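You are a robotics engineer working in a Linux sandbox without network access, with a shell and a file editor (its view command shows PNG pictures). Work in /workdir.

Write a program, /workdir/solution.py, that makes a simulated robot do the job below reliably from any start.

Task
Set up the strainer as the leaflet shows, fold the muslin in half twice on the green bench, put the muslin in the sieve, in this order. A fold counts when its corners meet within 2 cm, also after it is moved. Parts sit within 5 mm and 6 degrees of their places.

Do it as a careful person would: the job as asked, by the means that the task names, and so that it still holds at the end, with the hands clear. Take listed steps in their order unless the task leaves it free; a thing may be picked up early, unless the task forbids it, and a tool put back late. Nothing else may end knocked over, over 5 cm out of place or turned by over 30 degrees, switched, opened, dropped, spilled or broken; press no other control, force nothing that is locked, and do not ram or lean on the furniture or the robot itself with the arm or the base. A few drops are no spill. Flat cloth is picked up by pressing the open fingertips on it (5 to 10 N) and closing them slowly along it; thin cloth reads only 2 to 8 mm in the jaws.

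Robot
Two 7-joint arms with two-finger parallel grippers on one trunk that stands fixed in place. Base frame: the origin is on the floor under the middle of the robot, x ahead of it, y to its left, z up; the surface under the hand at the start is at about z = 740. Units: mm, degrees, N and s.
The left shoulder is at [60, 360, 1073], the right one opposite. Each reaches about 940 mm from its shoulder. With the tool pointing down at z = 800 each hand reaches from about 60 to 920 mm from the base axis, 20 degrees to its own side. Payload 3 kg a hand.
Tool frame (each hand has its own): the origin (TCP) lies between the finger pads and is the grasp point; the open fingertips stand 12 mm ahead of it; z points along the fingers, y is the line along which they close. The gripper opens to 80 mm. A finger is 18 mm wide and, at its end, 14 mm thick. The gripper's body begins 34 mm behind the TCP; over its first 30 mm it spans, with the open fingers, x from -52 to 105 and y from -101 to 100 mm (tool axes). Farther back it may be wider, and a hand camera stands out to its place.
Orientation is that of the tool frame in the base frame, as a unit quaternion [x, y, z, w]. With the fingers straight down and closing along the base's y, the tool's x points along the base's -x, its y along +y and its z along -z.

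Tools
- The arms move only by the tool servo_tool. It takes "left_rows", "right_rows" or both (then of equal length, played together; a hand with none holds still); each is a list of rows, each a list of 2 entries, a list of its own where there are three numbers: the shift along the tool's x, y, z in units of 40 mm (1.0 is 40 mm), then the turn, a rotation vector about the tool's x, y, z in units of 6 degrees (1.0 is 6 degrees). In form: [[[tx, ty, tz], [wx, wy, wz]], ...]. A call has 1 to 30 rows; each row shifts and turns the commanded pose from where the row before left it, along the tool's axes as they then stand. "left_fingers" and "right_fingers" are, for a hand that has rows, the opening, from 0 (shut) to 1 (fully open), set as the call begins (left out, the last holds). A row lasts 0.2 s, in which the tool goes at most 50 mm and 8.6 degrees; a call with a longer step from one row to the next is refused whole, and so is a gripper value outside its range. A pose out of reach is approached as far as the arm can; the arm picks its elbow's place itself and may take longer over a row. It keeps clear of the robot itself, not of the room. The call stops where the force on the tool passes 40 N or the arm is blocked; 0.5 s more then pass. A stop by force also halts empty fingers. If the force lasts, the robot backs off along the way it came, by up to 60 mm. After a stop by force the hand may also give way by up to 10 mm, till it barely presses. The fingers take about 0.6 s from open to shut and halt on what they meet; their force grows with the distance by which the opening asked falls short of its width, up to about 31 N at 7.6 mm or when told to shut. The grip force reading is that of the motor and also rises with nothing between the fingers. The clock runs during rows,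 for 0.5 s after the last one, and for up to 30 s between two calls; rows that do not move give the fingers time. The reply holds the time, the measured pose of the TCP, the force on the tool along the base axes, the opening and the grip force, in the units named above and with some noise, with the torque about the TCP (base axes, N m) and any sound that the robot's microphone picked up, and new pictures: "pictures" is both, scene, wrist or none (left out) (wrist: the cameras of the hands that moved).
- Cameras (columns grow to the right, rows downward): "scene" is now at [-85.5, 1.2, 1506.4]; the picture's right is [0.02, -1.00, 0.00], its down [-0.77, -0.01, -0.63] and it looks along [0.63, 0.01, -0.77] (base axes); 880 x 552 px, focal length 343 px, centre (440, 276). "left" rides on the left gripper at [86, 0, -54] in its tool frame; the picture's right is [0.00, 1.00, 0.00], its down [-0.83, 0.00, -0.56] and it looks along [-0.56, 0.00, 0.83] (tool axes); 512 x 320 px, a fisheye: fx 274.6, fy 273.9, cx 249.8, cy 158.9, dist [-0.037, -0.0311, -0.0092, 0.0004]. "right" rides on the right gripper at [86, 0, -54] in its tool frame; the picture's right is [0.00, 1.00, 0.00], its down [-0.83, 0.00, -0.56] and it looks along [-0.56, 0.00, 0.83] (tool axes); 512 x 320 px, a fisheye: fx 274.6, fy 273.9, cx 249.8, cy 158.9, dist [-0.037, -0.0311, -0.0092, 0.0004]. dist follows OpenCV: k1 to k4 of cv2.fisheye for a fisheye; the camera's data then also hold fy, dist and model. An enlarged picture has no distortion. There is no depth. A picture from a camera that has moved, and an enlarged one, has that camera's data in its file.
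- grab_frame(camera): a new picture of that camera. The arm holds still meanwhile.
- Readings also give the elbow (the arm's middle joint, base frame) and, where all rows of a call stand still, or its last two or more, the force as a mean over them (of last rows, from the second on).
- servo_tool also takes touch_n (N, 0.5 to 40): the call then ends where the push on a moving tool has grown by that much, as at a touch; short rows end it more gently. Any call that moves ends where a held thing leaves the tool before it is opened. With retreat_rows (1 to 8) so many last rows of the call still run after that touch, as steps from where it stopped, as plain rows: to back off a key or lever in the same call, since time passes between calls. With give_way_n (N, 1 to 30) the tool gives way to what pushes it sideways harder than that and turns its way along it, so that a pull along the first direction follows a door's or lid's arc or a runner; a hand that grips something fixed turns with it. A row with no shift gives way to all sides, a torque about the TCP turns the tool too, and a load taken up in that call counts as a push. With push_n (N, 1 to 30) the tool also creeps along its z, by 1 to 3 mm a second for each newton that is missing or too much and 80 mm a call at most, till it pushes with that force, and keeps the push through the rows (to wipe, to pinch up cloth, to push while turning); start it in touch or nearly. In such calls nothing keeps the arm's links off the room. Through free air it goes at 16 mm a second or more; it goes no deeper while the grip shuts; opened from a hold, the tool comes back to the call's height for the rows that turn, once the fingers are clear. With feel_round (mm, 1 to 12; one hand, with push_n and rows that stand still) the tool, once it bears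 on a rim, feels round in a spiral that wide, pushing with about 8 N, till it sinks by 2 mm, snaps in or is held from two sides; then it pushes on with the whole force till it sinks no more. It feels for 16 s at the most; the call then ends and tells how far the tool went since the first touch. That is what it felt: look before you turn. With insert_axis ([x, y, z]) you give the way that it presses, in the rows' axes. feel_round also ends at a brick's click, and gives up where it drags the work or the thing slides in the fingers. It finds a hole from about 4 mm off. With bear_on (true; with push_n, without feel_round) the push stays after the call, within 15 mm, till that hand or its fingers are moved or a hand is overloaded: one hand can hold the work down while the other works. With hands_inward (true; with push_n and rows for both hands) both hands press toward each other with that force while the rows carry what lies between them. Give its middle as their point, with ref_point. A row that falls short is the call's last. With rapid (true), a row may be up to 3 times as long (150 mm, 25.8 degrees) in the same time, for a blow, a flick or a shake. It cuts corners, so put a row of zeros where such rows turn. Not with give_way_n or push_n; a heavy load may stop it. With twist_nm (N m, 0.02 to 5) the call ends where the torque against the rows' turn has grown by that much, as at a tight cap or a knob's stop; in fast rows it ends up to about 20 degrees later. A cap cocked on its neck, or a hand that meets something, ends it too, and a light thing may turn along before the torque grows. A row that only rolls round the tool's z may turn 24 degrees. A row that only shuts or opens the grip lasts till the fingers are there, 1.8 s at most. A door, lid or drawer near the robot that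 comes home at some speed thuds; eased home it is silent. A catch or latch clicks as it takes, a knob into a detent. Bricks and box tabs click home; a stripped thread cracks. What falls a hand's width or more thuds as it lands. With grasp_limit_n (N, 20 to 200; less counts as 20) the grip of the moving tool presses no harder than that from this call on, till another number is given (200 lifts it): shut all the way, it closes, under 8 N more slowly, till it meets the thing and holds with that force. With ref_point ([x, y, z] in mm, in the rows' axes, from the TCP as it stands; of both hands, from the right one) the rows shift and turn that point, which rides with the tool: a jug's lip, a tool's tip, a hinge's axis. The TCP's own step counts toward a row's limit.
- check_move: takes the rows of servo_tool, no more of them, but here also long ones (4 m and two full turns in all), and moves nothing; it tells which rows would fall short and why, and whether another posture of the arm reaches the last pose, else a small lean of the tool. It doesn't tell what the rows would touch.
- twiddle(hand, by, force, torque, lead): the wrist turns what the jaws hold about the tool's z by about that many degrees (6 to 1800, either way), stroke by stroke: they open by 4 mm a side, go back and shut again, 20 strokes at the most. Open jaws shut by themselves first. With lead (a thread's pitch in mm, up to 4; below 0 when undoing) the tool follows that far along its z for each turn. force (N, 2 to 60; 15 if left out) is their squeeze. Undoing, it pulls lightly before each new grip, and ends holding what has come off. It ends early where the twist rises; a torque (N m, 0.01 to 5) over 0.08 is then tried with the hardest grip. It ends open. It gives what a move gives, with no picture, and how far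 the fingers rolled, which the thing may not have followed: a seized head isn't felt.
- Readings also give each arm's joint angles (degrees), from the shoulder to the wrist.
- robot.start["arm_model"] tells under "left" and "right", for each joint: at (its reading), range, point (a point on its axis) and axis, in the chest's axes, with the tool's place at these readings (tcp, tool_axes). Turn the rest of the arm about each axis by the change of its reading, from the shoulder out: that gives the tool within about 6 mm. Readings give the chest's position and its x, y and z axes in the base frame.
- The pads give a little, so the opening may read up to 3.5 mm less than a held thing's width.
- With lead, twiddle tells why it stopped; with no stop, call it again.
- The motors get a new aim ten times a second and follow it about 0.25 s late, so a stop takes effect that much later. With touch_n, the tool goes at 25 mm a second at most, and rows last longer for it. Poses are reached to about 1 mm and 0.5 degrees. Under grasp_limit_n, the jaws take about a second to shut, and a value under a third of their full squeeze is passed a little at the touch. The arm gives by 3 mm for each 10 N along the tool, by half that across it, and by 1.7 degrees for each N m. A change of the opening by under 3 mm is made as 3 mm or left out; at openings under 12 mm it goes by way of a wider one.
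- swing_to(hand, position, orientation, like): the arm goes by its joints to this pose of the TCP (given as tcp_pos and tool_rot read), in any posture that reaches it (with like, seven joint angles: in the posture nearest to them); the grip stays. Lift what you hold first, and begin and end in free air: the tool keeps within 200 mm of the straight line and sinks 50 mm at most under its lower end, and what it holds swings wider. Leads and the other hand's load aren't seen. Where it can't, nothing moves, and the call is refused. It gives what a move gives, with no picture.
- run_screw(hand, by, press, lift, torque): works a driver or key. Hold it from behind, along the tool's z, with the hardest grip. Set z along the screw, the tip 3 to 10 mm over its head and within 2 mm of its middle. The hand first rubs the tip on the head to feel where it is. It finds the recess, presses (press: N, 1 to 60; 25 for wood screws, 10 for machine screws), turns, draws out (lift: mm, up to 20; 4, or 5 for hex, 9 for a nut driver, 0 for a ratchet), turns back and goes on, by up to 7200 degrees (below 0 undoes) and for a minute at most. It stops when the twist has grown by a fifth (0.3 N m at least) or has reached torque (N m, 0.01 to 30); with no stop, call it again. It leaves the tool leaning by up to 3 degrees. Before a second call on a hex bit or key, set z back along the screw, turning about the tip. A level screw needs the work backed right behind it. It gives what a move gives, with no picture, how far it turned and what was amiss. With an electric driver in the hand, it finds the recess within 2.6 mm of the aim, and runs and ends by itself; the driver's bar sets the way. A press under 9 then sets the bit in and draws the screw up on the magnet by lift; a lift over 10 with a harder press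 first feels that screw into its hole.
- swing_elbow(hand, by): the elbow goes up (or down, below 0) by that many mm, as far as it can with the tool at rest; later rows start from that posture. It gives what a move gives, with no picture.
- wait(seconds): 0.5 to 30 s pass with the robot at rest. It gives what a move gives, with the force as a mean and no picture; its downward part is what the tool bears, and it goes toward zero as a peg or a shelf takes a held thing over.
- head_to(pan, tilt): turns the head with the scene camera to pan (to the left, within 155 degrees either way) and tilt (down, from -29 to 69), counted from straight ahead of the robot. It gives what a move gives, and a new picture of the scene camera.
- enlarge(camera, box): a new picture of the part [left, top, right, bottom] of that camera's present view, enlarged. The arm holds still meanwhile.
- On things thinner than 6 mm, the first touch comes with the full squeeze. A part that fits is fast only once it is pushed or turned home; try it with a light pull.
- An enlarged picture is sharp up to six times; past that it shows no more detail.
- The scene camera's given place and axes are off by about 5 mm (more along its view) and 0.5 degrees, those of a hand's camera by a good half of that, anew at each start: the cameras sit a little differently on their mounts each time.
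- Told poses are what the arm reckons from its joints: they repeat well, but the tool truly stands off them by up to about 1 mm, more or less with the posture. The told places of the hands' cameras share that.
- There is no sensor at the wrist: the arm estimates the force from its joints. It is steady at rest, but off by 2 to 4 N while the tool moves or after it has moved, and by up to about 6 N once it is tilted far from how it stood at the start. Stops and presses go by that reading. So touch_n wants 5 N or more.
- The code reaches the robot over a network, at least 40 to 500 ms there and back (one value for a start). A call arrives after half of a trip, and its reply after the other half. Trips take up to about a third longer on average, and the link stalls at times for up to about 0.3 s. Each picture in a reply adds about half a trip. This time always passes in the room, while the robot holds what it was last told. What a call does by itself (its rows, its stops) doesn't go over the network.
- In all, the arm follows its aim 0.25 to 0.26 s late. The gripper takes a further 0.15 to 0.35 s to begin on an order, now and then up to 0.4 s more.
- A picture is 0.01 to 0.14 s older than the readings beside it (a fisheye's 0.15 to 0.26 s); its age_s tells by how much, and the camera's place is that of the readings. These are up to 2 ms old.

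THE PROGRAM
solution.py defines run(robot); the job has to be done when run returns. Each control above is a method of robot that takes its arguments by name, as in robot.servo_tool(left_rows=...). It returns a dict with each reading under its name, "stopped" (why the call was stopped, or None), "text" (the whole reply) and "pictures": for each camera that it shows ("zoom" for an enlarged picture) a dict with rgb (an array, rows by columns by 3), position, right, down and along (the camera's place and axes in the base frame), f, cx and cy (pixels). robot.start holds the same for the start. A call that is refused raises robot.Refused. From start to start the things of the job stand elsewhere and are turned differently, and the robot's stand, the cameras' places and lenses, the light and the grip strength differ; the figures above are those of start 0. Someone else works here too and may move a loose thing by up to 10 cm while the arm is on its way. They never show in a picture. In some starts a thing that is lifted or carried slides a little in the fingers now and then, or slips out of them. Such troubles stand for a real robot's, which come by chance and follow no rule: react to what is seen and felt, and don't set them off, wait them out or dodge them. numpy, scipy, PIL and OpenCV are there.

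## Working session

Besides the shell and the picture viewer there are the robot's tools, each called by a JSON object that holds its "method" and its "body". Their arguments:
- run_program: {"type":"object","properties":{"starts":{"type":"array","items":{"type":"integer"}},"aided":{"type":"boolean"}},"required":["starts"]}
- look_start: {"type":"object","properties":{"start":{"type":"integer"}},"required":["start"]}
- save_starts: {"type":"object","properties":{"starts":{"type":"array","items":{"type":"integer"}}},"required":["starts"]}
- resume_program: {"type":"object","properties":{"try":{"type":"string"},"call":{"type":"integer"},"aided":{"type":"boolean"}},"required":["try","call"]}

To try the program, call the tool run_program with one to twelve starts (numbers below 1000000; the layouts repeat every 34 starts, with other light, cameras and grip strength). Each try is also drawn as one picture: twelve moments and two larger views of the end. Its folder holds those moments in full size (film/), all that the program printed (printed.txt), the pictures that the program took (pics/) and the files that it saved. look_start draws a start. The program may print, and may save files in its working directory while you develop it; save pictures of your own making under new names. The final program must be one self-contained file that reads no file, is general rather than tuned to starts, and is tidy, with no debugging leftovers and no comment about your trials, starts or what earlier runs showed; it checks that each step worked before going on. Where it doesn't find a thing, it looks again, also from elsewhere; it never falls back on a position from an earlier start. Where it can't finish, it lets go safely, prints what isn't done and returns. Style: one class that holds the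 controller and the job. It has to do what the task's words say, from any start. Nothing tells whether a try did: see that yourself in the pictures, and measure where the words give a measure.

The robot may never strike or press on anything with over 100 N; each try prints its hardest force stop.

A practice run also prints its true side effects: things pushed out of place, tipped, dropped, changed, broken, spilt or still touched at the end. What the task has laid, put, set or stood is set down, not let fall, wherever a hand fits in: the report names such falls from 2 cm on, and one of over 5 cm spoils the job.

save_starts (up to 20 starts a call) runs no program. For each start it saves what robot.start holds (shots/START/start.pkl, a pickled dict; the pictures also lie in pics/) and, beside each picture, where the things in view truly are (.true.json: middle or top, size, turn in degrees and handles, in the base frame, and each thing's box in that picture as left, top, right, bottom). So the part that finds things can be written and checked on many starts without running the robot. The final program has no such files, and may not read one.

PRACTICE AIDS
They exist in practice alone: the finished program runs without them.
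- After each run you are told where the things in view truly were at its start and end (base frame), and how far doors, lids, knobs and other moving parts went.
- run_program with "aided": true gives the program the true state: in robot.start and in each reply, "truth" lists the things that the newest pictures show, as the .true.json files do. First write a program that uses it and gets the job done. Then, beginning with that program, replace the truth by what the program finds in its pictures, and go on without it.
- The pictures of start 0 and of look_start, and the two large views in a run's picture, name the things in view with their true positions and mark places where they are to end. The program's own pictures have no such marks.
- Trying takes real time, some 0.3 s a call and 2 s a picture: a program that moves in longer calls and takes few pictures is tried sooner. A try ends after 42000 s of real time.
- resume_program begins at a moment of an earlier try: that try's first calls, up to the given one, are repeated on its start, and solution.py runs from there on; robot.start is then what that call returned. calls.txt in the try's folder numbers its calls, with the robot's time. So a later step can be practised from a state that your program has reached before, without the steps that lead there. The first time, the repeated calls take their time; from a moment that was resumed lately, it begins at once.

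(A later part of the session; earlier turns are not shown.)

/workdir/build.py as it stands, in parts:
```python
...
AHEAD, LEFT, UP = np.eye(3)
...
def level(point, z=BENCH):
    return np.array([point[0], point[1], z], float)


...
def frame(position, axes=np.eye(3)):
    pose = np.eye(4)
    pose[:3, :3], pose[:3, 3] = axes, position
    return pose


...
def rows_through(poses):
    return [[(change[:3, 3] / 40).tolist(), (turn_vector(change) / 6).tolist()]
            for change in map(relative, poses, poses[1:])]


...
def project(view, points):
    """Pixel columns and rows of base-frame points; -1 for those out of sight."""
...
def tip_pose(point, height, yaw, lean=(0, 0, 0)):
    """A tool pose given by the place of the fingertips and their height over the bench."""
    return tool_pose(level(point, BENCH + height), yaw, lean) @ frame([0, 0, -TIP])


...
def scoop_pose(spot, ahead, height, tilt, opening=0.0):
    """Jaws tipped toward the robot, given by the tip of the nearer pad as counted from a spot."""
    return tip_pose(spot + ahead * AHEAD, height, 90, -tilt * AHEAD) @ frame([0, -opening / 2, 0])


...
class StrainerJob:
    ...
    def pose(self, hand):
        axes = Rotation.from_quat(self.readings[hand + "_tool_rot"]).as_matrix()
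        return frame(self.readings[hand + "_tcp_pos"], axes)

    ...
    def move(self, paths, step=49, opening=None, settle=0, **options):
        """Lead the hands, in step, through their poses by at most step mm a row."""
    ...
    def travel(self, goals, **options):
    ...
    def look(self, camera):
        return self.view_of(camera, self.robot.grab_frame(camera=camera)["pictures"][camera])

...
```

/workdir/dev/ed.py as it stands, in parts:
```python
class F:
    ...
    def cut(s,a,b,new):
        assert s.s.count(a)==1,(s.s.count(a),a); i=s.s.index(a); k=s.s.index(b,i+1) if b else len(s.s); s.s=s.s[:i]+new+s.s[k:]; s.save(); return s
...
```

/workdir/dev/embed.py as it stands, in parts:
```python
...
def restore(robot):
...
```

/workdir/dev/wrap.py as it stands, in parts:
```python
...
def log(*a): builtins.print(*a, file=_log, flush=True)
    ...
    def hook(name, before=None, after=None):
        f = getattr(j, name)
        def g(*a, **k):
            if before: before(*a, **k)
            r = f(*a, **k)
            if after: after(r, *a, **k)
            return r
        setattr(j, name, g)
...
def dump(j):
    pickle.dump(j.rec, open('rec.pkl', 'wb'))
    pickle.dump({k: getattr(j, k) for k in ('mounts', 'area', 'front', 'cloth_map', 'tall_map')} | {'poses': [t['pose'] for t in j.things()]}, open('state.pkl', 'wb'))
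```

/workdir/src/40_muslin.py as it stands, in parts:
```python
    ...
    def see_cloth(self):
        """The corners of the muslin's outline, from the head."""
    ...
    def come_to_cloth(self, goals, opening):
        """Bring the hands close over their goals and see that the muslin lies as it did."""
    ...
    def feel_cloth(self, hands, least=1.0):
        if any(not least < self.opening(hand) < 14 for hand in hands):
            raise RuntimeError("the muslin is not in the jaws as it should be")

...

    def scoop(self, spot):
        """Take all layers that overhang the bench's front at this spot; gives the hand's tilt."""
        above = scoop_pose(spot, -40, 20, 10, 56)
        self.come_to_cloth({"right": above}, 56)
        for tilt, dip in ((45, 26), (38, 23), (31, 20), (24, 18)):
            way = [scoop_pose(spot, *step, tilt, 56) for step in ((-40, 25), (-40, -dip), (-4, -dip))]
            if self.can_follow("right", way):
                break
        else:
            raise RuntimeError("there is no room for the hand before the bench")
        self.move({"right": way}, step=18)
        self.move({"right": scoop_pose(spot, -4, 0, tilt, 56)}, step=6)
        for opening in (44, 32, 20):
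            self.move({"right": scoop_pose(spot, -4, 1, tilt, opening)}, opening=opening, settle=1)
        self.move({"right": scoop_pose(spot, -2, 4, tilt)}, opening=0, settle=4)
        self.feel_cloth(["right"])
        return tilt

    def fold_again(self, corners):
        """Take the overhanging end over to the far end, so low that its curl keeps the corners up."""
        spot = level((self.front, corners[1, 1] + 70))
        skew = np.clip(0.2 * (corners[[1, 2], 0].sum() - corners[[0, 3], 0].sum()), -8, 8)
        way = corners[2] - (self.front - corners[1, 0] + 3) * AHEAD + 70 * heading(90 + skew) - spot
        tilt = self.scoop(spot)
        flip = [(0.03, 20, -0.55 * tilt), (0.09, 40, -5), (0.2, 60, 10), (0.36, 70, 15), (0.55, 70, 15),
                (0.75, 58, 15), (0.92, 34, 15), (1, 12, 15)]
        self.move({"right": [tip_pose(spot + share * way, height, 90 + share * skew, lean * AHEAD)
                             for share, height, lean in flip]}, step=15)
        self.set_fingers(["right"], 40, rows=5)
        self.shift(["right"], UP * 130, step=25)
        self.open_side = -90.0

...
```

```bash
cd /workdir && ls; ls dev; cat dev/b.sh dev/wrap.py dev/full.py dev/embed.py dev/lg.sh dev/ed.py; ls -d */ ; ls tries 2>/dev/null | tail -20
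```

```text
__pycache__
build.py
dev
pics
runs
shots
solution.py
src
start0
view
b.sh
base.py
calls.py
col.py
e1.py
e10.py
e11.py
e12.py
e13.py
e14.py
e15.py
e16.py
e17.py
e18.py
e2.py
e3.py
e4.py
e5.py
e6.py
e7.py
e8.py
e9.py
ed.py
embed.py
full.py
kin.py
lg.sh
lint.py
list.py
mk.sh
mont.py
off.py
r1.py
r2.py
r3.py
r4.py
r5.py
r6.py
sheet.py
st.py
t1.py
t2.py
t3.py
t4.py
t5.py
t6.py
t7.py
t8.py
wrap.py
#!/bin/bash
# build: b.sh [dev parts...]; no argument = clean program
cd /workdir; cat src/*.py > build.py; cp build.py solution.py
if [ $# -gt 0 ]; then cat dev/wrap.py >> solution.py; for p in "$@"; do cat dev/$p.py >> solution.py; done; fi
python3 -m py_compile solution.py
python3 dev/lint.py


# ======== development wrapper ========
import builtins, pickle, time, traceback
np.set_printoptions(precision=1, suppress=True, linewidth=200)
_log = open('log.txt', 'a')
def log(*a): builtins.print(*a, file=_log, flush=True)
def desc(t):
    P = t['pose']; e = Rotation.from_matrix(P[:3, :3]).as_euler('ZYX', degrees=True)
    return f"{P[:3,3]} {e} m{t['match']:.2f}"
def trace(j, save=True):
    """log the job's steps"""
    j.rec = []
    def hook(name, before=None, after=None):
        f = getattr(j, name)
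        def g(*a, **k):
            if before: before(*a, **k)
            r = f(*a, **k)
            if after: after(r, *a, **k)
            return r
        setattr(j, name, g)
    j.hook = hook; j.calls = 0; j.truth = []
    class R:
        Refused = j.robot.Refused
        def __init__(s, r): s.r = r; s.start = r.start
        def __getattr__(s, n):
            def f(**k):
                j.calls += 1; r = getattr(s.r, n)(**k)
                if r.get('truth') and r.get('pictures'): j.truth = r['truth']['things'] if isinstance(r['truth'], dict) else r['truth']
                if r.get('stopped') and 'asked' not in r['stopped']: L('STOP', r['stopped'][:120])
                for key in r:
                    if not any(x in key for x in ('tcp_pos','tool_rot','ft_','opening','grip_force','joint','elbow','chest','head','truth','pictures','text','stopped','time_s','mean force','taken','stops so far','times;','allow a turn','every row','would fall')): L('EXTRA', key, r[key])
                return r
            return f
    j.robot = R(j.robot)
    def L(*a): log(f"[{j.calls} {j.readings['time_s']:.0f}s]", *a)
    j.L = L
    globals()['print'] = lambda *a: L('PRINT', *a)
    if save: hook('view_of', before=lambda c, p: j.rec.append((c, p, dict({k: v for k, v in j.readings.items() if k not in ('pictures', 'arm_model')}, call=j.calls, truth=j.truth))))
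    hook('calibrate', after=lambda r, v: L('mounts', {k: m.round(2).tolist() for k, m in j.mounts.items()}, desc(j.tub)))
    hook('survey', after=lambda r: L('survey', *[f"{t['pose'][:3,3].round().astype(int)}{t['match']:.2f}" for t in j.things()]))
    hook('take', before=lambda p: L('take', p['hand'][0], p['thing']['shape']['name'], *p['thing']['pose'][:3, 3].round().astype(int), 'g', int(p['hold'][0, 3]), round(turn_vector(relative(p['hold'], p['come']))[0]), p['spot'][:2, 3] if 'spot' in p else ''))
    def held(r, *a):
        D = j.load['held'] @ j.load['hold']
        if np.abs(D[:3, 3]).max() > 3.5 or np.abs(turn_vector(D)).max() > 3 or j.load['thing']['match'] < .6: L('  held', D[:3, 3], turn_vector(D))
    hook('see_load', after=held)
    hook('rub_in', before=lambda g, s: L('  rub', s, relative(g, j.load['thing']['pose'])[:3, 3], turn_vector(relative(g, j.load['thing']['pose']))))
    hook('confirm_seat', after=lambda r, h, t, s: (t.get('seat') is None or off_by(t, j.tub['pose'] @ s)>3) and L('  seated' if t.get('seat') is not None else '  NOT seated', desc(dict(t, pose=relative(j.tub['pose'] @ s, t['pose'])))))
    hook('can_follow', after=lambda r, *a: r or L('  infeasible'))
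    def cl(r):
        m = [t for t in j.truth if t['name'] == 'muslin' and 'own_corners' in t]
        I = lambda v: str(np.round(v).astype(int).tolist()).replace(' ', '')
        L('cloth', I(r[:, :2]), f"a{j.cloth['area'] / CLOTH ** 2:.2f}", 'T ' + I(np.array(m[0]['own_corners']) - [0, 0, 740]) if m else '')
    hook('see_cloth', after=cl)
    hook('scoop', after=lambda r, s: r < 45 and L('  tilt', r))
    hook('feel_front', after=lambda r: L('front', j.front, j.area[0, 0]))
    hook('feel_cloth', before=lambda hs, *a: L('  jaws', [j.opening(h) for h in hs]))
def dump(j):
    pickle.dump(j.rec, open('rec.pkl', 'wb'))
    pickle.dump({k: getattr(j, k) for k in ('mounts', 'area', 'front', 'cloth_map', 'tall_map')} | {'poses': [t['pose'] for t in j.things()]}, open('state.pkl', 'wb'))
def run(robot):
    j=StrainerJob(robot); trace(j)
    try:
        j.run(); j.zoom_on(j.sieve['pose'][:3,3],170); j.L('END')
    except Exception: log(*[l for l in traceback.format_exc().splitlines() if "^" not in l][-3:])
    finally: dump(j)
import sys,glob,base64,zlib,pickle
run=sorted(glob.glob(f'/workdir/runs/{sys.argv[1]}'))[-1]
b=base64.b85encode(zlib.compress(open(run+'/'+(sys.argv[2] if len(sys.argv)>2 else 'state')+'.pkl','rb').read())).decode()
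open('/workdir/dev/st.py','w').write(f'''
import base64,zlib
def restore(robot):
    st=pickle.loads(zlib.decompress(base64.b85decode({b!r})))
    if 'arm_model' not in robot.start: robot.start['arm_model']={pickle.load(open('/workdir/shots/0/start.pkl','rb'))['arm_model']!r}
    j=StrainerJob(robot); trace(j)
    for k in ('mounts','area','front','cloth_map','tall_map'): setattr(j,k,st[k])
    P=st['poses']; j.tub=part(TUB,P[0]); j.sieve=part(SIEVE,P[1]); j.bearers=[part(BEARER,p) for p in P[2:]]
    for t in j.things(j.tub):
        if t['pose'][2,3]>800: t['seat']=relative(P[0],t['pose'])
    j.overview=j.look('scene'); return j
''')
#!/bin/bash
# lg.sh [run prefix] [grep -v pattern]
cd /workdir; p=${1:-$(ls runs | tail -1 | cut -c1-3)}
for d in runs/$p*; do echo "== $d"; grep -Ev "survey|mounts${2:+|$2}" $d/log.txt | uniq -f2 | cut -c1-170; done
class F:
    def __init__(s,p): s.p='/workdir/'+p; s.s=open(s.p).read()
    def rep(s,a,b):
        assert s.s.count(a)==1,(s.s.count(a),a); s.s=s.s.replace(a,b); s.save(); return s
    def cut(s,a,b,new):
        assert s.s.count(a)==1,(s.s.count(a),a); i=s.s.index(a); k=s.s.index(b,i+1) if b else len(s.s); s.s=s.s[:i]+new+s.s[k:]; s.save(); return s
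    def save(s): open(s.p,'w').write(s.s)
__pycache__/
dev/
pics/
runs/
shots/
src/
start0/
view/
```

View /workdir/start0/pics/000_scene.png

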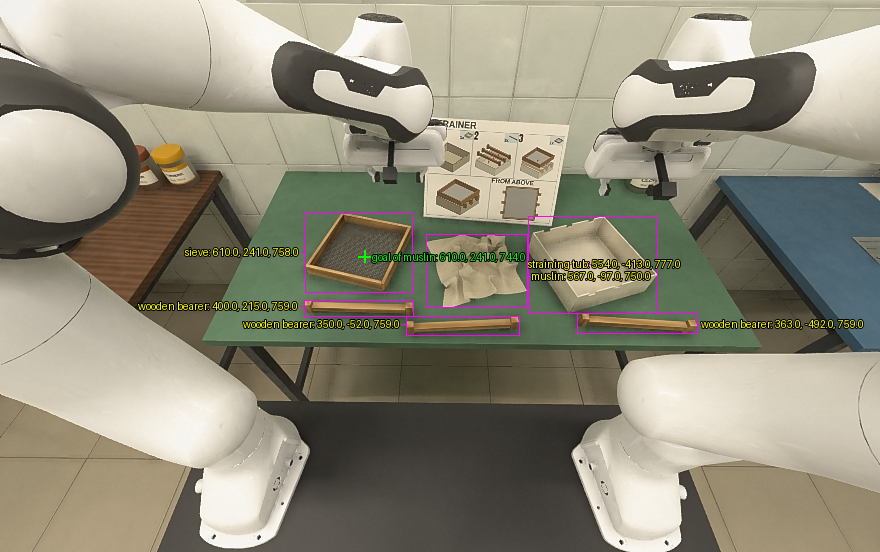

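```bash
cd /workdir && ls runs | tail -12; cat dev/r4.py dev/r5.py dev/r6.py dev/calls.py dev/off.py dev/sheet.py; dev/lg.sh 051 " take |  rub 2.0" | cut -c1-150 | head -90
```

```text
044_start115
045_start115
046_start115
047_start115
048_start115
049_start115
050_start115
051_start138
051_start144
051_start146
051_start156
052_start144
def run(robot):
    j=StrainerJob(robot); trace(j)
    try:
        j.get_bearings(); j.repeat(j.build_step,10); j.L('BUILT'); j.feel_front(); c=j.spread(); j.fold_once(c); j.see_cloth()
    except Exception: log(*[l for l in traceback.format_exc().splitlines() if "^" not in l][-3:])
    finally: dump(j)
def run(robot):
    j=restore(robot)
    try:
        j.open_side=180
        j.lay_in_sieve(j.push_to_edge()); j.park(); j.zoom_on(j.sieve['pose'][:3,3],160)
    except Exception: log(*[l for l in traceback.format_exc().splitlines() if "^" not in l][-3:])
    finally: dump(j)
def run(robot):
    j=restore(robot)
    try:
        j.travel({'right':tip_pose((330,0),80,90)},opening=56)
        def chk(tag,poses):
            t=j.robot.check_move(right_rows=rows_through([j.pose('right')]+poses))['text']; log(tag,t[t.find('(')+1:][:95])
        for x in (130,160,175,190,205): chk(f'down {x}',[tip_pose((x,0),60,90),tip_pose((x,0),-40,90)])
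        spot=level((261,0))
        for tilt in (45,35,25,15):
            for a,z in ((-40,-18),(-4,-18),(-4,0)): chk((tilt,a,z),[scoop_pose(spot,a,60,tilt,56),scoop_pose(spot,a,z,tilt,56)])
        j.travel({'right':tip_pose((250,-80),90,90,-30*LEFT)}); j.look('right')
        j.robot.head_to(pan=0,tilt=69); j.look('scene')
    except Exception: log(*[l for l in traceback.format_exc().splitlines() if "^" not in l][-3:])
    finally: dump(j)
"""calls.py cols width run:call,call ... : pictures by call number"""
import sys,pickle,glob,cv2,numpy as np
cols=int(sys.argv[1]); W=int(sys.argv[2]); H=int(W*.627); ims=[]
for a in sys.argv[3:]:
    run,cs=a.split(':'); rec=pickle.load(open(sorted(glob.glob(f'/workdir/runs/*{run}'))[-1]+'/rec.pkl','rb'))
    for c in cs.split(','):
        lo,hi=(c.split('-')*2)[:2]
        for cam,p,r in rec:
            if int(lo)<=r['call']<=int(hi):
                im=np.ascontiguousarray(p['rgb'][...,::-1]); k=min(W/im.shape[1],H/im.shape[0]); im=cv2.resize(im,None,fx=k,fy=k,interpolation=cv2.INTER_AREA)
                o=np.zeros((H,W,3),np.uint8); o[:im.shape[0],:im.shape[1]]=im[:H,:W]; cv2.putText(o,f"{run[-3:]}:{r['call']} {cam}",(4,16),0,.5,(0,255,255),1); ims.append(o)
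while len(ims)%cols: ims.append(ims[0]*0)
cv2.imwrite('/workdir/view/a.png',np.vstack([np.hstack(ims[i:i+cols]) for i in range(0,len(ims),cols)])); print(len(ims))
import pickle,json,time,sys,glob
exec(''.join(open(f).read() for f in sorted(glob.glob('/workdir/src/*.py'))))
np.set_printoptions(precision=2,suppress=True,linewidth=200)
class Fake: start={k:v for k,v in pickle.load(open('/workdir/shots/0/start.pkl','rb')).items() if k!='pictures'}
def load(run):
    rec=pickle.load(open(sorted(glob.glob(f'/workdir/runs/{run}'))[-1]+'/rec.pkl','rb')); j=StrainerJob(Fake()); V=[]
    for c,p,r in rec:
        j.readings=r; V.append(j.view_of(c,p))
    return j,V
def truth(s):
    T=json.load(open(f'/workdir/shots/{s%34}/pics/000_scene.true.json'))['things']; o=[]
    for n,sh,z in (('straining tub',TUB,740),('sieve',SIEVE,740),('wooden bearer',BEARER,759)):
        o+=[part(sh,frame(level(t['centre'],z),turn(UP*t['yaw']))) for t in T if t['name']==n and 'centre' in t]
    return o
def draw(v,things,k=1,edges=True):
    im=cv2.resize(np.ascontiguousarray(v['rgb'][...,::-1]),None,fx=k,fy=k,interpolation=cv2.INTER_CUBIC)
    for t in things:
        P,N,px=outline(v,t,things)
        if not len(P): continue
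        o,f=find_edges(v,t['shape']['colour'],P,N,np.maximum(3,4*px))
        for u,w in zip(*project(v,P)): cv2.circle(im,(int((u+.5)*k),int((w+.5)*k)),1,(0,0,255),-1)
        if edges:
            for u,w in zip(*project(v,(P+N*o[:,None])[f])): cv2.circle(im,(int((u+.5)*k),int((w+.5)*k)),1,(255,255,0),-1)
    return im
def tile(ims,cols,name='a'):
    H=max(i.shape[0] for i in ims); W=max(i.shape[1] for i in ims)
    ims=[cv2.copyMakeBorder(i,0,H-i.shape[0],0,W-i.shape[1],0) for i in ims]
    while len(ims)%cols: ims.append(ims[0]*0)
    cv2.imwrite(f'/workdir/view/{name}.png',np.vstack([np.hstack(ims[i:i+cols]) for i in range(0,len(ims),cols)]))
def state(run):
    j,V=load(run); st=pickle.load(open(sorted(glob.glob(f'/workdir/runs/{run}'))[-1]+'/state.pkl','rb'))
    for k in MOUNT: j.mounts[k][:]=st['mounts'][k]
    for k in ('area','front','cloth_map','tall_map'): setattr(j,k,st[k])
    j.overview=V[0]; j.poses=st['poses']; return j,V
def cols(v): return np.uint8([[0,120,0],[150,220,230],[0,80,200],[200,0,0],[0,0,0]])[v['colours']]
def maps(j): return np.uint8(np.dstack([j.cloth_map*255,j.cloth_map*255,j.tall_map*255]))[::-1,::-1]
import cv2,numpy as np,glob,sys,os
# usage: sheet.py run cols width [indices or a-b]
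run=sorted(glob.glob(f'/workdir/runs/{sys.argv[1]}*'))[-1]; cols=int(sys.argv[2]); W=int(sys.argv[3])
fs=[f for f in sorted(glob.glob(run+'/pics/*.png'),key=lambda f:(int(os.path.basename(f).split('_')[0]),f)) if not os.path.basename(f).startswith('000')]
if len(sys.argv)>4:
    keep=[]
    for a in sys.argv[4:]:
        if a.isalpha(): fs=[f for f in fs if a in os.path.basename(f)]; continue
        lo,hi=(a.split('-')+[a])[:2]; keep+=range(int(lo),int(hi)+1)
    if keep: fs=[f for f in fs if int(os.path.basename(f).split('_')[0]) in keep]
H=int(W*float(os.environ.get("AR",.627))); ims=[]
for f in fs:
    im=cv2.imread(f); im=im[::-1,::-1].copy() if os.environ.get("FLIP") and "left" in f else im; k=min(W/im.shape[1],H/im.shape[0]); im=cv2.resize(im,None,fx=k,fy=k,interpolation=cv2.INTER_AREA)
    o=np.zeros((H,W,3),np.uint8); o[:im.shape[0],:im.shape[1]]=im[:H,:W]; cv2.putText(o,os.path.basename(f)[:-4],(4,16),0,.55,(0,255,255),1); ims.append(o)
while len(ims)%cols: ims.append(np.zeros_like(ims[0]))
cv2.imwrite('/workdir/view/a.png',np.vstack([np.hstack(ims[i:i+cols]) for i in range(0,len(ims),cols)])); print(run,len(fs))
== runs/051_start138
[129 278s] front 309.5 300.0
[132 284s] cloth [[400,80],[430,-238],[746,-215],[719,103]] a0.98 T [[400,84,1],[427,-238,1],[750,-217,1],[722,105,1]]
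[146 314s] cloth [[328,200],[320,-117],[636,-134],[648,183]] a0.97 T [[326,200,1],[321,-121,1],[642,-134,1],[649,189,1]]
[155 339s]   jaws [2.1, 2.4]
[164 369s] cloth [[296,117],[282,-39],[597,-44],[610,117]] a0.49 T [[283,-34,-22],[284,-40,-10],[602,-43,2],[596,-40,1]]
[168 380s]   infeasible
[176 394s]   jaws [3.6]
[176 394s]   tilt 31
[183 417s] cloth [[498,132],[464,-24],[616,-47],[646,100]] a0.25 T [[608,-36,16],[620,-47,1],[601,-38,1],[595,-34,1]]
[193 443s] cloth [[296,26],[302,-130],[453,-112],[456,38]] a0.26 T [[306,-116,16],[298,-130,1],[304,-109,1],[306,-102,0]]
[202 466s] cloth [[279,31],[273,-124],[429,-120],[444,30]] a0.26 T [[281,-115,12],[280,-129,-13],[286,-108,-11],[288,-101,-11]]
[206 477s]   infeasible
[214 491s]   jaws [4.5]
[214 491s]   tilt 31
[215 496s]   jaws [3.1]
[222 519s] END
== runs/051_start144
[74 131s] STOP stopped in row 2 (right hand): the held thing left the tool; the commanded pose is now the measured one
[74 133s] PRINT Trying again: stopped in row 2 (right hand): the held thing left the tool; the commanded pose is now the measured one
[130 240s]   held [ 4.   0.4 -1.9] [ 0.4 -0.2 -0.3]
[156 285s] front 261.1 252.0
[159 292s] cloth [[390,47],[425,-271],[743,-242],[708,76]] a0.98 T [[391,51,1],[423,-270,1],[745,-245,1],[713,77,1]]
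[172 319s] cloth [[278,154],[312,-164],[631,-136],[596,182]] a0.98 T [[279,159,1],[310,-163,1],[633,-138,1],[601,184,1]]
[181 339s]   jaws [2.1, 2.1]
[190 369s] cloth [[248,77],[234,-80],[552,-84],[567,77]] a0.49 T [[235,-79,-15],[235,-79,-6],[556,-82,2],[551,-77,1]]
[194 379s]   infeasible
[197 379s] PRINT Trying again: there is no room for the hand before the bench
[201 389s] cloth [[248,77],[234,-80],[552,-84],[567,77]] a0.49 T [[235,-79,-15],[235,-79,-6],[556,-82,2],[551,-77,1]]
[205 399s]   infeasible
[208 399s] PRINT Trying again: there is no room for the hand before the bench
[212 408s] cloth [[248,77],[234,-80],[552,-84],[567,77]] a0.49 T [[235,-79,-15],[235,-79,-6],[556,-82,2],[551,-77,1]]
[216 418s]   infeasible
[219 418s] PRINT Trying again: there is no room for the hand before the bench
[223 428s] cloth [[248,77],[234,-80],[552,-84],[567,77]] a0.49 T [[235,-79,-15],[235,-79,-6],[556,-82,2],[551,-77,1]]
[227 438s]   infeasible
[230 438s] PRINT Trying again: there is no room for the hand before the bench
[234 447s] cloth [[248,77],[234,-80],[552,-84],[567,77]] a0.49 T [[235,-79,-15],[235,-79,-6],[556,-82,2],[551,-77,1]]
[238 457s]   infeasible
[241 457s] PRINT Trying again: there is no room for the hand before the bench
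[242 460s] PRINT Stopped: it did not work in the tries allowed. Not done: fold the muslin and lay it in the sieve.
[243 460s] END
== runs/051_start146
[53 101s] STOP stopped in row 11 (right hand): the held thing left the tool; the commanded pose is now the measured one
[53 104s] PRINT Trying again: stopped in row 11 (right hand): the held thing left the tool; the commanded pose is now the measured one
[60 121s] PRINT Trying again: the bearer is not where it was seen
[175 331s] PRINT Stopped: it did not work in the tries allowed. Not done: set up the strainer; find the bench's edge; fold the muslin and lay it in th
[176 331s] END
== runs/051_start156
[24 42s] STOP stopped in row 15 (right hand): the held thing left the tool; the commanded pose is now the measured one
[24 46s] PRINT Trying again: stopped in row 15 (right hand): the held thing left the tool; the commanded pose is now the measured one
[66 122s] PRINT Trying again: the tub is not where it was seen
[72 141s] PRINT Trying again: the tub is not to be seen
[93 143s] PRINT Stopped: it did not work in the tries allowed. Not done: set up the strainer; find the bench's edge; fold the muslin and lay it in the
[94 143s] END
```

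```bash
cd /workdir && cat > dev/r6.py <<'E'
def run(robot):
    j=restore(robot)
    try:
        j.travel({'right':tip_pose((330,0),80,90)},opening=80)
        import re
        def chk(poses):
            t=j.robot.check_move(right_rows=rows_through([j.pose('right')]+poses))['text']
            return 'ok' if 'every row' in t else re.findall(r'(\d+) mm',t)[0]
        spot=level((261,0))
        for tilt in (35,30,25,20):
            for z in (-30,-24,-18,-8,5):
                log(tilt,z,[(a,chk([scoop_pose(spot,a,60,tilt,80),scoop_pose(spot,a,z,tilt,80)])) for a in (-36,-28,-20,-10)])
    except Exception: log(*[l for l in traceback.format_exc().splitlines() if "^" not in l][-3:])
    finally: dump(j)
E
python3 dev/embed.py 051_start144; dev/b.sh st r6
```

```text
(no output)
```

{"method": "resume_program", "body": {"try": "051_start144", "call": 190}}

```text
start 144: the program ran to its end; ended at 400 s after 82 calls; force stops 0; side effects: none; picture: runs/053_start144/film.png
truly, at the start (base frame, mm): straining tub middle [562.0, -428.0, 777.0], turned 161.0 degrees; wooden bearer middle [338.0, 210.0, 759.0], turned -85.0 degrees; wooden bearer middle [321.0, -109.0, 759.0], turned -78.0 degrees; wooden bearer middle [312.0, -434.0, 759.0], turned -88.0 degrees; sieve middle [558.0, 233.0, 758.0], turned 116.0 degrees; muslin middle [573.0, -99.0, 740.0], its own corners [[391.0, 51.0, 741.0], [423.0, -270.0, 741.0], [745.0, -245.0, 741.0], [713.0, 77.0, 741.0]], 100% lying open; green bench top [620.0, -100.0, 740.0], turned -90.0 degrees; sieve top [558.0, 233.0, 744.0], turned 116.0 degrees; leaflet middle [853.0, -67.0, 873.0], turned -92.0 degrees
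truly, at the end (base frame, mm): straining tub middle [562.0, -427.0, 777.0], turned 161.0 degrees; wooden bearer middle [563.0, -427.0, 814.0], turned 161.0 degrees; wooden bearer middle [538.0, -499.0, 814.0], turned 161.0 degrees; wooden bearer middle [587.0, -357.0, 814.0], turned -18.0 degrees; sieve middle [564.0, -429.0, 841.0], turned -19.0 degrees; muslin middle [393.0, -3.0, 742.0], its own corners [[234.0, -77.0, 719.0], [233.0, -80.0, 730.0], [552.0, -82.0, 742.0], [547.0, -77.0, 741.0]], 52% lying open; green bench top [620.0, -100.0, 740.0], turned -90.0 degrees; sieve top [564.0, -429.0, 827.0], turned 161.0 degrees
```

```bash
cd /workdir && cat runs/$(ls runs | tail -1)/log.txt
```

```text
35 -30 [(-36, '0'), (-28, '0'), (-20, '0'), (-10, '0')]
35 -24 [(-36, '0'), (-28, '0'), (-20, '0'), (-10, '0')]
35 -18 [(-36, '0'), (-28, '0'), (-20, '0'), (-10, 'ok')]
35 -8 [(-36, '0'), (-28, '0'), (-20, 'ok'), (-10, 'ok')]
35 5 [(-36, 'ok'), (-28, 'ok'), (-20, 'ok'), (-10, 'ok')]
30 -30 [(-36, '0'), (-28, '0'), (-20, '0'), (-10, '0')]
30 -24 [(-36, '0'), (-28, '0'), (-20, '0'), (-10, 'ok')]
30 -18 [(-36, '0'), (-28, '0'), (-20, '0'), (-10, 'ok')]
30 -8 [(-36, 'ok'), (-28, 'ok'), (-20, 'ok'), (-10, 'ok')]
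30 5 [(-36, 'ok'), (-28, 'ok'), (-20, 'ok'), (-10, 'ok')]
25 -30 [(-36, '0'), (-28, '0'), (-20, '0'), (-10, 'ok')]
25 -24 [(-36, '0'), (-28, '0'), (-20, 'ok'), (-10, 'ok')]
25 -18 [(-36, '0'), (-28, 'ok'), (-20, 'ok'), (-10, 'ok')]
25 -8 [(-36, 'ok'), (-28, 'ok'), (-20, 'ok'), (-10, 'ok')]
25 5 [(-36, 'ok'), (-28, 'ok'), (-20, 'ok'), (-10, 'ok')]
20 -30 [(-36, '0'), (-28, '0'), (-20, 'ok'), (-10, 'ok')]
20 -24 [(-36, '0'), (-28, 'ok'), (-20, 'ok'), (-10, 'ok')]
20 -18 [(-36, 'ok'), (-28, 'ok'), (-20, 'ok'), (-10, 'ok')]
20 -8 [(-36, 'ok'), (-28, 'ok'), (-20, 'ok'), (-10, 'ok')]
20 5 [(-36, 'ok'), (-28, 'ok'), (-20, 'ok'), (-10, 'ok')]
```

```bash
cd /workdir && python3 - <<'E'
exec(open('/workdir/dev/ed.py').read())
F('src/40_muslin.py').cut("    def scoop(self, spot):","    def fold_again",'''    def scoop(self, spot):
        """Reach under the layers that overhang the bench's front at this spot, turn them up and grip them."""
        self.come_to_cloth({"right": scoop_pose(spot, -36, 20, 10, 80)}, 80)
        self.move({"right": [scoop_pose(spot, *station, 80) for station in
                             ((-36, 15, 19), (-36, -17, 19), (-27, -22, 21), (-11, -24, 27))]}, step=12)
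        self.move({"right": scoop_pose(spot, -11, -6, 34, 80)}, step=6)
        for station in ((-9, -1, 36, 68), (-7, 2, 38, 56), (-6, 3, 40, 44), (-6, 4, 40, 32), (-6, 4, 40, 20)):
            self.move({"right": scoop_pose(spot, *station)}, opening=station[3], settle=1)
        self.move({"right": scoop_pose(spot, -3, 6, 40)}, opening=0, settle=4)
        self.feel_cloth(["right"])
        return 40

''')
E
cat > dev/r6.py <<'E'
def run(robot):
    j=restore(robot)
    try:
        c=j.see_cloth()
        j.travel({'left':tip_pose((j.front+170,250),110,-90,48*LEFT)},opening=80)
        on=[0]
        j.hook('come_to_cloth',after=lambda *a:on.__setitem__(0,1))
        j.hook('move',after=lambda *a,**k:on[0] and j.robot.enlarge(camera='left',box=[130,40,400,210]))
        j.hook('feel_cloth',after=lambda *a:on.__setitem__(0,0))
        j.look('left')
        j.fold_again(c); j.see_cloth()
    except Exception: log(*[l for l in traceback.format_exc().splitlines() if "^" not in l][-3:])
    finally: dump(j)
E
dev/b.sh st r6
```

```text
(no output)
```

{"method": "resume_program", "body": {"try": "051_start144", "call": 190, "aided": true}}

```text
start 144: the program ran to its end; ended at 399 s after 21 calls; force stops 0; side effects: muslin is still touched; picture: runs/054_start144/film.png
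truly, at the start (base frame, mm): straining tub middle [562.0, -428.0, 777.0], turned 161.0 degrees; wooden bearer middle [338.0, 210.0, 759.0], turned -85.0 degrees; wooden bearer middle [321.0, -109.0, 759.0], turned -78.0 degrees; wooden bearer middle [312.0, -434.0, 759.0], turned -88.0 degrees; sieve middle [558.0, 233.0, 758.0], turned 116.0 degrees; muslin middle [573.0, -99.0, 740.0], its own corners [[391.0, 51.0, 741.0], [423.0, -270.0, 741.0], [745.0, -245.0, 741.0], [713.0, 77.0, 741.0]], 100% lying open; green bench top [620.0, -100.0, 740.0], turned -90.0 degrees; sieve top [558.0, 233.0, 744.0], turned 116.0 degrees; leaflet middle [853.0, -67.0, 873.0], turned -92.0 degrees
truly, at the end (base frame, mm): straining tub middle [562.0, -427.0, 777.0], turned 161.0 degrees; wooden bearer middle [563.0, -427.0, 814.0], turned 161.0 degrees; wooden bearer middle [538.0, -499.0, 814.0], turned 161.0 degrees; wooden bearer middle [587.0, -357.0, 814.0], turned -18.0 degrees; sieve middle [564.0, -429.0, 841.0], turned -19.0 degrees; muslin middle [395.0, -3.0, 745.0], its own corners [[237.0, -60.0, 733.0], [240.0, -72.0, 763.0], [552.0, -82.0, 742.0], [547.0, -77.0, 741.0]], 50% lying open; green bench top [620.0, -100.0, 740.0], turned -90.0 degrees; sieve top [564.0, -429.0, 827.0], turned 161.0 degrees
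```

```bash
cd /workdir && dev/lg.sh; FLIP=1 python3 dev/sheet.py "" 4 400 4-20
```

```text
== runs/054_start144
[3 369s] cloth [[244,74],[231,-80],[546,-84],[564,76]] a0.49 T [[234,-77,-21],[233,-80,-10],[552,-82,2],[547,-77,1]]
[17 393s] EXTRA right hand out of reach, approached as far as the arm can row 1 (row 1: the arm would meet the robot's body; short by 7.0 mm and 3.0 degrees)
[19 395s] EXTRA right hand out of reach, approached as far as the arm can row 1 (row 1: the arm would meet the robot's body; short by 12.0 mm and 3.0 degrees)
[21 397s] EXTRA right hand out of reach, approached as far as the arm can row 1 (row 1: the arm would meet the robot's body; short by 18.0 mm and 3.0 degrees)
  File "solution.py", line 622, in move     raise RuntimeError("an arm fell short of its goal") RuntimeError: an arm fell short of its goalTraceback (most recent call last):
  File "/workdir/dev/sheet.py", line 16, in <module>
    cv2.imwrite('/workdir/view/a.png',np.vstack([np.hstack(ims[i:i+cols]) for i in range(0,len(ims),cols)])); print(run,len(fs))
                                      ~~~~~~~~~^^^^^^^^^^^^^^^^^^^^^^^^^^^^^^^^^^^^^^^^^^^^^^^^^^^^^^^^^^^^
    return _nx.concatenate(arrs, 0, dtype=dtype, casting=casting)
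           ~~~~~~~~~~~~~~~^^^^^^^^^^^^^^^^^^^^^^^^^^^^^^^^^^^^^^^
ValueError: need at least one array to concatenate
```

View /workdir/view/a.png

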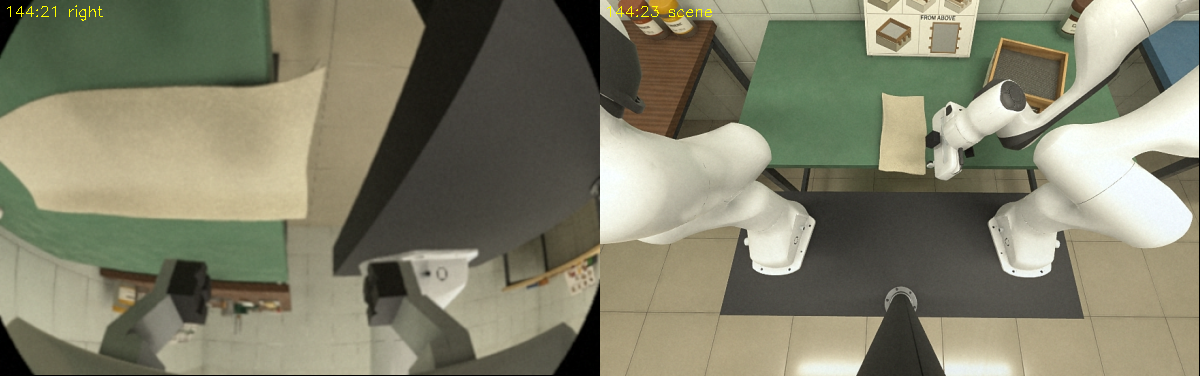

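```bash
cd /workdir && python3 - <<'E'
exec(open('/workdir/dev/ed.py').read())
F('src/40_muslin.py').cut("        self.move({\"right\": scoop_pose(spot, -11, -6, 34","    def fold_again",'''        self.move({"right": scoop_pose(spot, -11, -6, 27, 80)}, step=6)
        for station in ((-9, -1, 27, 68), (-7, 2, 27, 56), (-6, 4, 27, 44), (-6, 5, 27, 32), (-6, 6, 27, 20)):
            self.move({"right": scoop_pose(spot, *station)}, opening=station[3], settle=1)
        self.move({"right": scoop_pose(spot, -3, 8, 27)}, opening=0, settle=4)
        self.feel_cloth(["right"])
        return 27

''')
E
dev/b.sh st r6
```

```text
(no output)
```

{"method": "resume_program", "body": {"try": "051_start144", "call": 190, "aided": true}}

```text
start 144: the program ran to its end; ended at 425 s after 31 calls; force stops 0; side effects: none; picture: runs/055_start144/film.png
truly, at the start (base frame, mm): straining tub middle [562.0, -428.0, 777.0], turned 161.0 degrees; wooden bearer middle [338.0, 210.0, 759.0], turned -85.0 degrees; wooden bearer middle [321.0, -109.0, 759.0], turned -78.0 degrees; wooden bearer middle [312.0, -434.0, 759.0], turned -88.0 degrees; sieve middle [558.0, 233.0, 758.0], turned 116.0 degrees; muslin middle [573.0, -99.0, 740.0], its own corners [[391.0, 51.0, 741.0], [423.0, -270.0, 741.0], [745.0, -245.0, 741.0], [713.0, 77.0, 741.0]], 100% lying open; green bench top [620.0, -100.0, 740.0], turned -90.0 degrees; sieve top [558.0, 233.0, 744.0], turned 116.0 degrees; leaflet middle [853.0, -67.0, 873.0], turned -92.0 degrees
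truly, at the end (base frame, mm): straining tub middle [562.0, -427.0, 777.0], turned 161.0 degrees; wooden bearer middle [563.0, -427.0, 814.0], turned 161.0 degrees; wooden bearer middle [538.0, -499.0, 814.0], turned 161.0 degrees; wooden bearer middle [587.0, -357.0, 814.0], turned -18.0 degrees; sieve middle [564.0, -429.0, 841.0], turned -19.0 degrees; muslin middle [479.0, -3.0, 745.0], its own corners [[534.0, -78.0, 761.0], [558.0, -84.0, 741.0], [536.0, -88.0, 742.0], [532.0, -82.0, 741.0]], 28% lying open; green bench top [620.0, -100.0, 740.0], turned -90.0 degrees; sieve top [564.0, -429.0, 827.0], turned 161.0 degrees
```

```bash
cd /workdir && dev/lg.sh; ls runs/$(ls runs | tail -1)/pics | grep png | tr '\n' ' '; FLIP=1 python3 dev/sheet.py "" 4 400
```

```text
== runs/055_start144
[3 369s] cloth [[244,74],[231,-80],[546,-84],[564,76]] a0.49 T [[234,-77,-21],[233,-80,-10],[552,-82,2],[547,-77,1]]
[24 402s]   jaws [2.9]
[24 402s]   tilt 27
[31 424s] cloth [[426,83],[402,-74],[553,-85],[576,59]] a0.24 T [[534,-78,21],[558,-84,1],[536,-88,2],[532,-82,1]]
228_zoom.png 229_scene.png 230_zoom.png 231_zoom.png 233_left.png 236_right.png 238_zoom.png 241_zoom.png 243_zoom.png 245_zoom.png 247_zoom.png 249_zoom.png 251_zoom.png 253_zoom.png 260_zoom.png 261_zoom.png /workdir/runs/055_start144 16
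```

View /workdir/view/a.png

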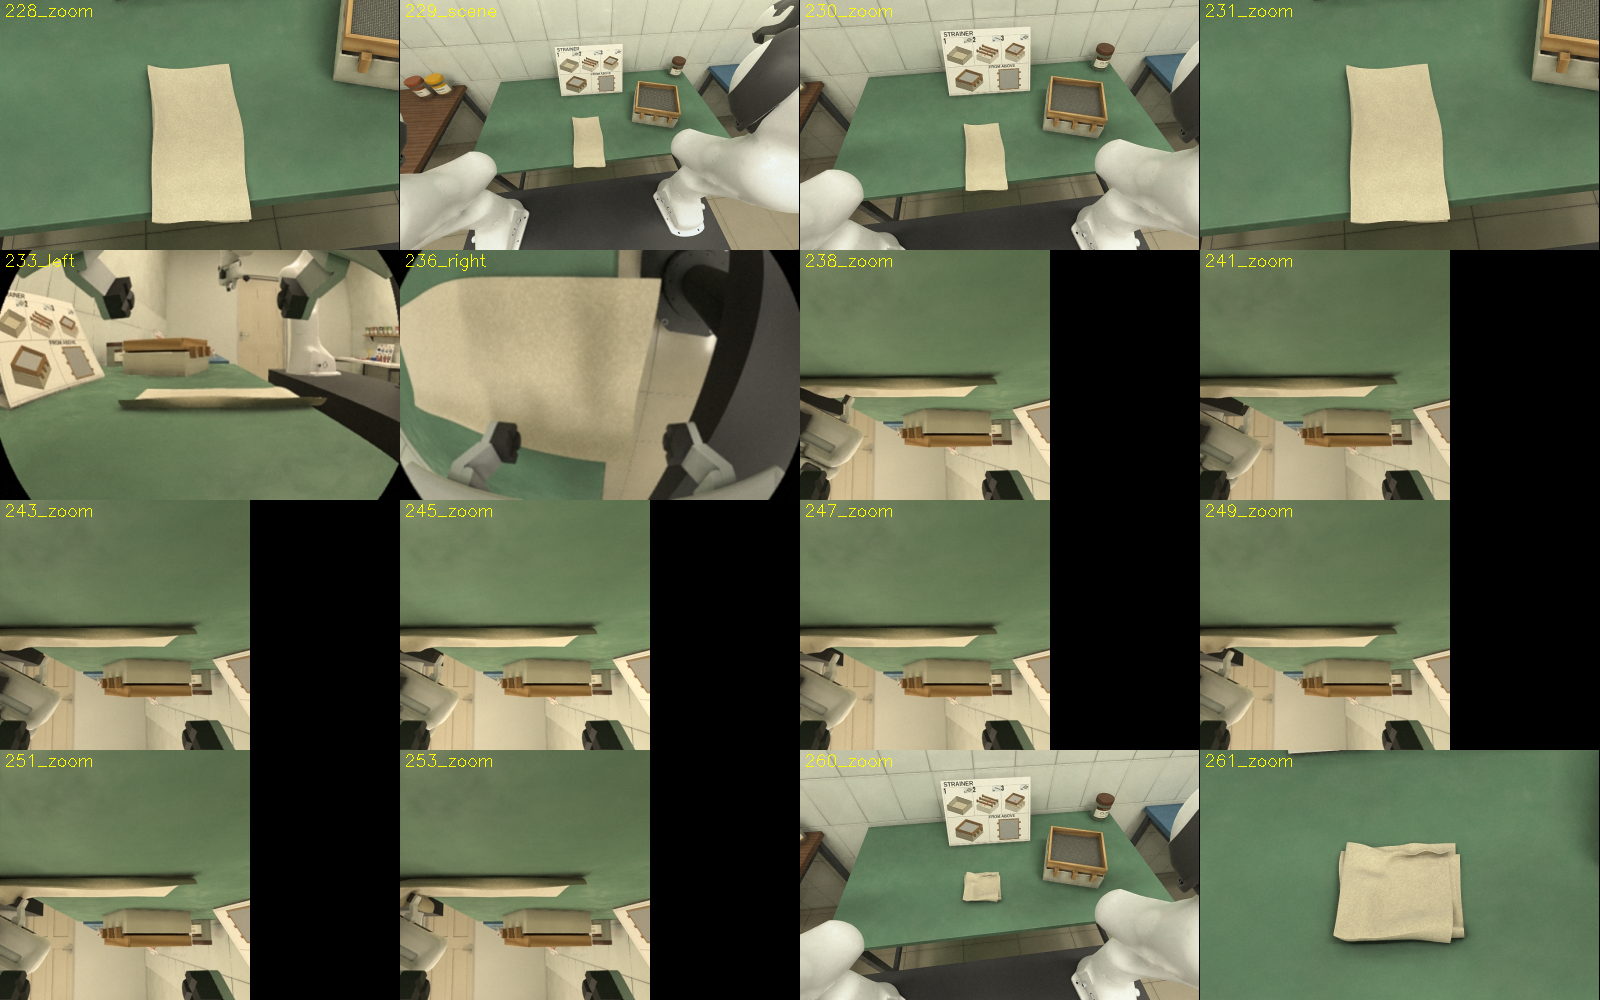

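```bash
cd /workdir && sed -i 's/j.front+170,250),110,-90,48/j.front+10,260),100,-90,48/; s/box=\[130,40,400,210\]/box=[200,100,330,190]/' dev/r6.py && dev/b.sh st r6; sed -i 's/and "left" in f//' dev/sheet.py
```

```text
(no output)
```

{"method": "resume_program", "body": {"try": "051_start144", "call": 190, "aided": true}}

```text
start 144: the program ran to its end; ended at 429 s after 32 calls; force stops 0; side effects: none; picture: runs/056_start144/film.png
truly, at the start (base frame, mm): straining tub middle [562.0, -428.0, 777.0], turned 161.0 degrees; wooden bearer middle [338.0, 210.0, 759.0], turned -85.0 degrees; wooden bearer middle [321.0, -109.0, 759.0], turned -78.0 degrees; wooden bearer middle [312.0, -434.0, 759.0], turned -88.0 degrees; sieve middle [558.0, 233.0, 758.0], turned 116.0 degrees; muslin middle [573.0, -99.0, 740.0], its own corners [[391.0, 51.0, 741.0], [423.0, -270.0, 741.0], [745.0, -245.0, 741.0], [713.0, 77.0, 741.0]], 100% lying open; green bench top [620.0, -100.0, 740.0], turned -90.0 degrees; sieve top [558.0, 233.0, 744.0], turned 116.0 degrees; leaflet middle [853.0, -67.0, 873.0], turned -92.0 degrees
truly, at the end (base frame, mm): straining tub middle [562.0, -427.0, 777.0], turned 161.0 degrees; wooden bearer middle [563.0, -427.0, 814.0], turned 161.0 degrees; wooden bearer middle [538.0, -499.0, 814.0], turned 161.0 degrees; wooden bearer middle [587.0, -357.0, 814.0], turned -18.0 degrees; sieve middle [564.0, -429.0, 841.0], turned -19.0 degrees; muslin middle [488.0, -6.0, 744.0], its own corners [[551.0, -82.0, 751.0], [563.0, -83.0, 742.0], [562.0, -88.0, 742.0], [558.0, -80.0, 741.0]], 27% lying open; green bench top [620.0, -100.0, 740.0], turned -90.0 degrees; sieve top [564.0, -429.0, 827.0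], turned 161.0 degrees
```

```bash
cd /workdir && dev/lg.sh; AR=0.9 FLIP=1 python3 dev/sheet.py "" 4 360 237-256
```

```text
== runs/056_start144
[3 369s] cloth [[244,74],[231,-80],[546,-84],[564,76]] a0.49 T [[234,-77,-21],[233,-80,-10],[552,-82,2],[547,-77,1]]
[4 369s] EXTRA left hand out of reach, approached as far as the arm can row 18 (row 18: the arm would meet the robot's body; short by 31.0 mm and 0.0 degrees)
[24 402s]   jaws [3.4]
[24 402s]   tilt 27
[32 428s] cloth [[427,71],[403,-82],[559,-88],[583,68]] a0.24 T [[551,-82,11],[563,-83,2],[562,-88,2],[558,-80,1]]
/workdir/runs/056_start144 8
```

View /workdir/view/a.png

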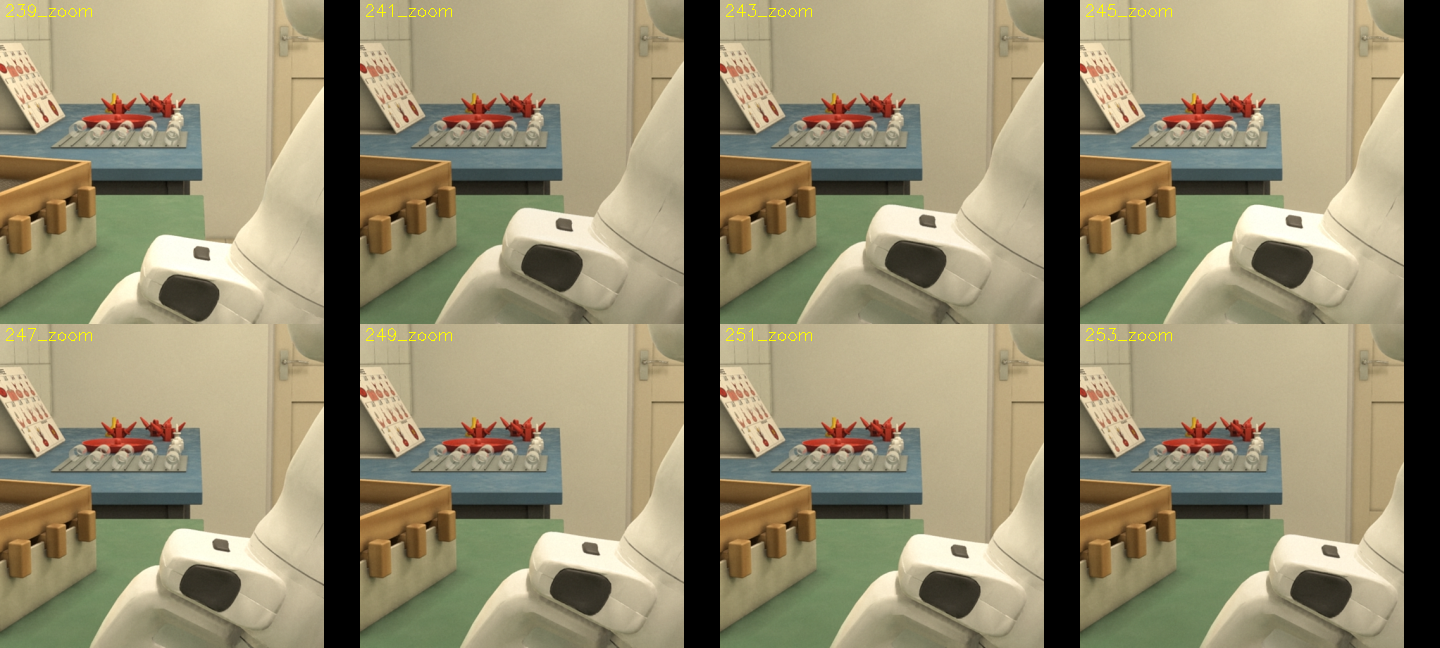

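```bash
cd /workdir && cat > dev/r6.py <<'E'
def peek(j,cam,p,r):
    P=j.pose(cam)@frame([86,0,-54],np.transpose([[0,1,0],[-.829,0,-.559],[-.559,0,.829]]))
    u,v=project(dict(told=P,mount=np.zeros(6),dist=[-.037,-.031,-.009,0],f=274,cx=252,cy=159),np.array(p,float))
    j.robot.enlarge(camera=cam,box=np.clip([u-r,v-r*.627,u+r,v+r*.627],0,[512,320]*2).astype(int).tolist())
def watch(j):
    j.travel({'left':tip_pose((j.front+20,190),70,-90,35*LEFT+8*AHEAD)},opening=80)
    on=[0]
    j.hook('scoop',before=lambda s:on.append(s))
    j.hook('come_to_cloth',after=lambda *a:on.__setitem__(0,len(on)>1))
    j.hook('move',after=lambda *a,**k:on[0] and peek(j,'left',on[-1],70))
    j.hook('feel_cloth',after=lambda *a:on.__setitem__(0,0))
def run(robot):
    j=restore(robot)
    try:
        c=j.see_cloth(); watch(j)
        j.fold_again(c); j.see_cloth()
    except Exception: log(*[l for l in traceback.format_exc().splitlines() if "^" not in l][-3:])
    finally: dump(j)
E
dev/b.sh st r6
```

```text
(no output)
```

{"method": "resume_program", "body": {"try": "051_start144", "call": 190, "aided": true}}

```text
start 144: the program ran to its end; ended at 425 s after 30 calls; force stops 0; side effects: none; picture: runs/057_start144/film.png
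truly, at the start (base frame, mm): straining tub middle [562.0, -428.0, 777.0], turned 161.0 degrees; wooden bearer middle [338.0, 210.0, 759.0], turned -85.0 degrees; wooden bearer middle [321.0, -109.0, 759.0], turned -78.0 degrees; wooden bearer middle [312.0, -434.0, 759.0], turned -88.0 degrees; sieve middle [558.0, 233.0, 758.0], turned 116.0 degrees; muslin middle [573.0, -99.0, 740.0], its own corners [[391.0, 51.0, 741.0], [423.0, -270.0, 741.0], [745.0, -245.0, 741.0], [713.0, 77.0, 741.0]], 100% lying open; green bench top [620.0, -100.0, 740.0], turned -90.0 degrees; sieve top [558.0, 233.0, 744.0], turned 116.0 degrees; leaflet middle [853.0, -67.0, 873.0], turned -92.0 degrees
truly, at the end (base frame, mm): straining tub middle [562.0, -427.0, 777.0], turned 161.0 degrees; wooden bearer middle [563.0, -427.0, 814.0], turned 161.0 degrees; wooden bearer middle [538.0, -499.0, 814.0], turned 161.0 degrees; wooden bearer middle [587.0, -357.0, 814.0], turned -18.0 degrees; sieve middle [564.0, -429.0, 841.0], turned -19.0 degrees; muslin middle [477.0, -1.0, 746.0], its own corners [[540.0, -72.0, 763.0], [559.0, -84.0, 741.0], [538.0, -83.0, 742.0], [533.0, -76.0, 741.0]], 28% lying open; green bench top [620.0, -100.0, 740.0], turned -90.0 degrees; sieve top [564.0, -429.0, 827.0], turned 161.0 degrees
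```

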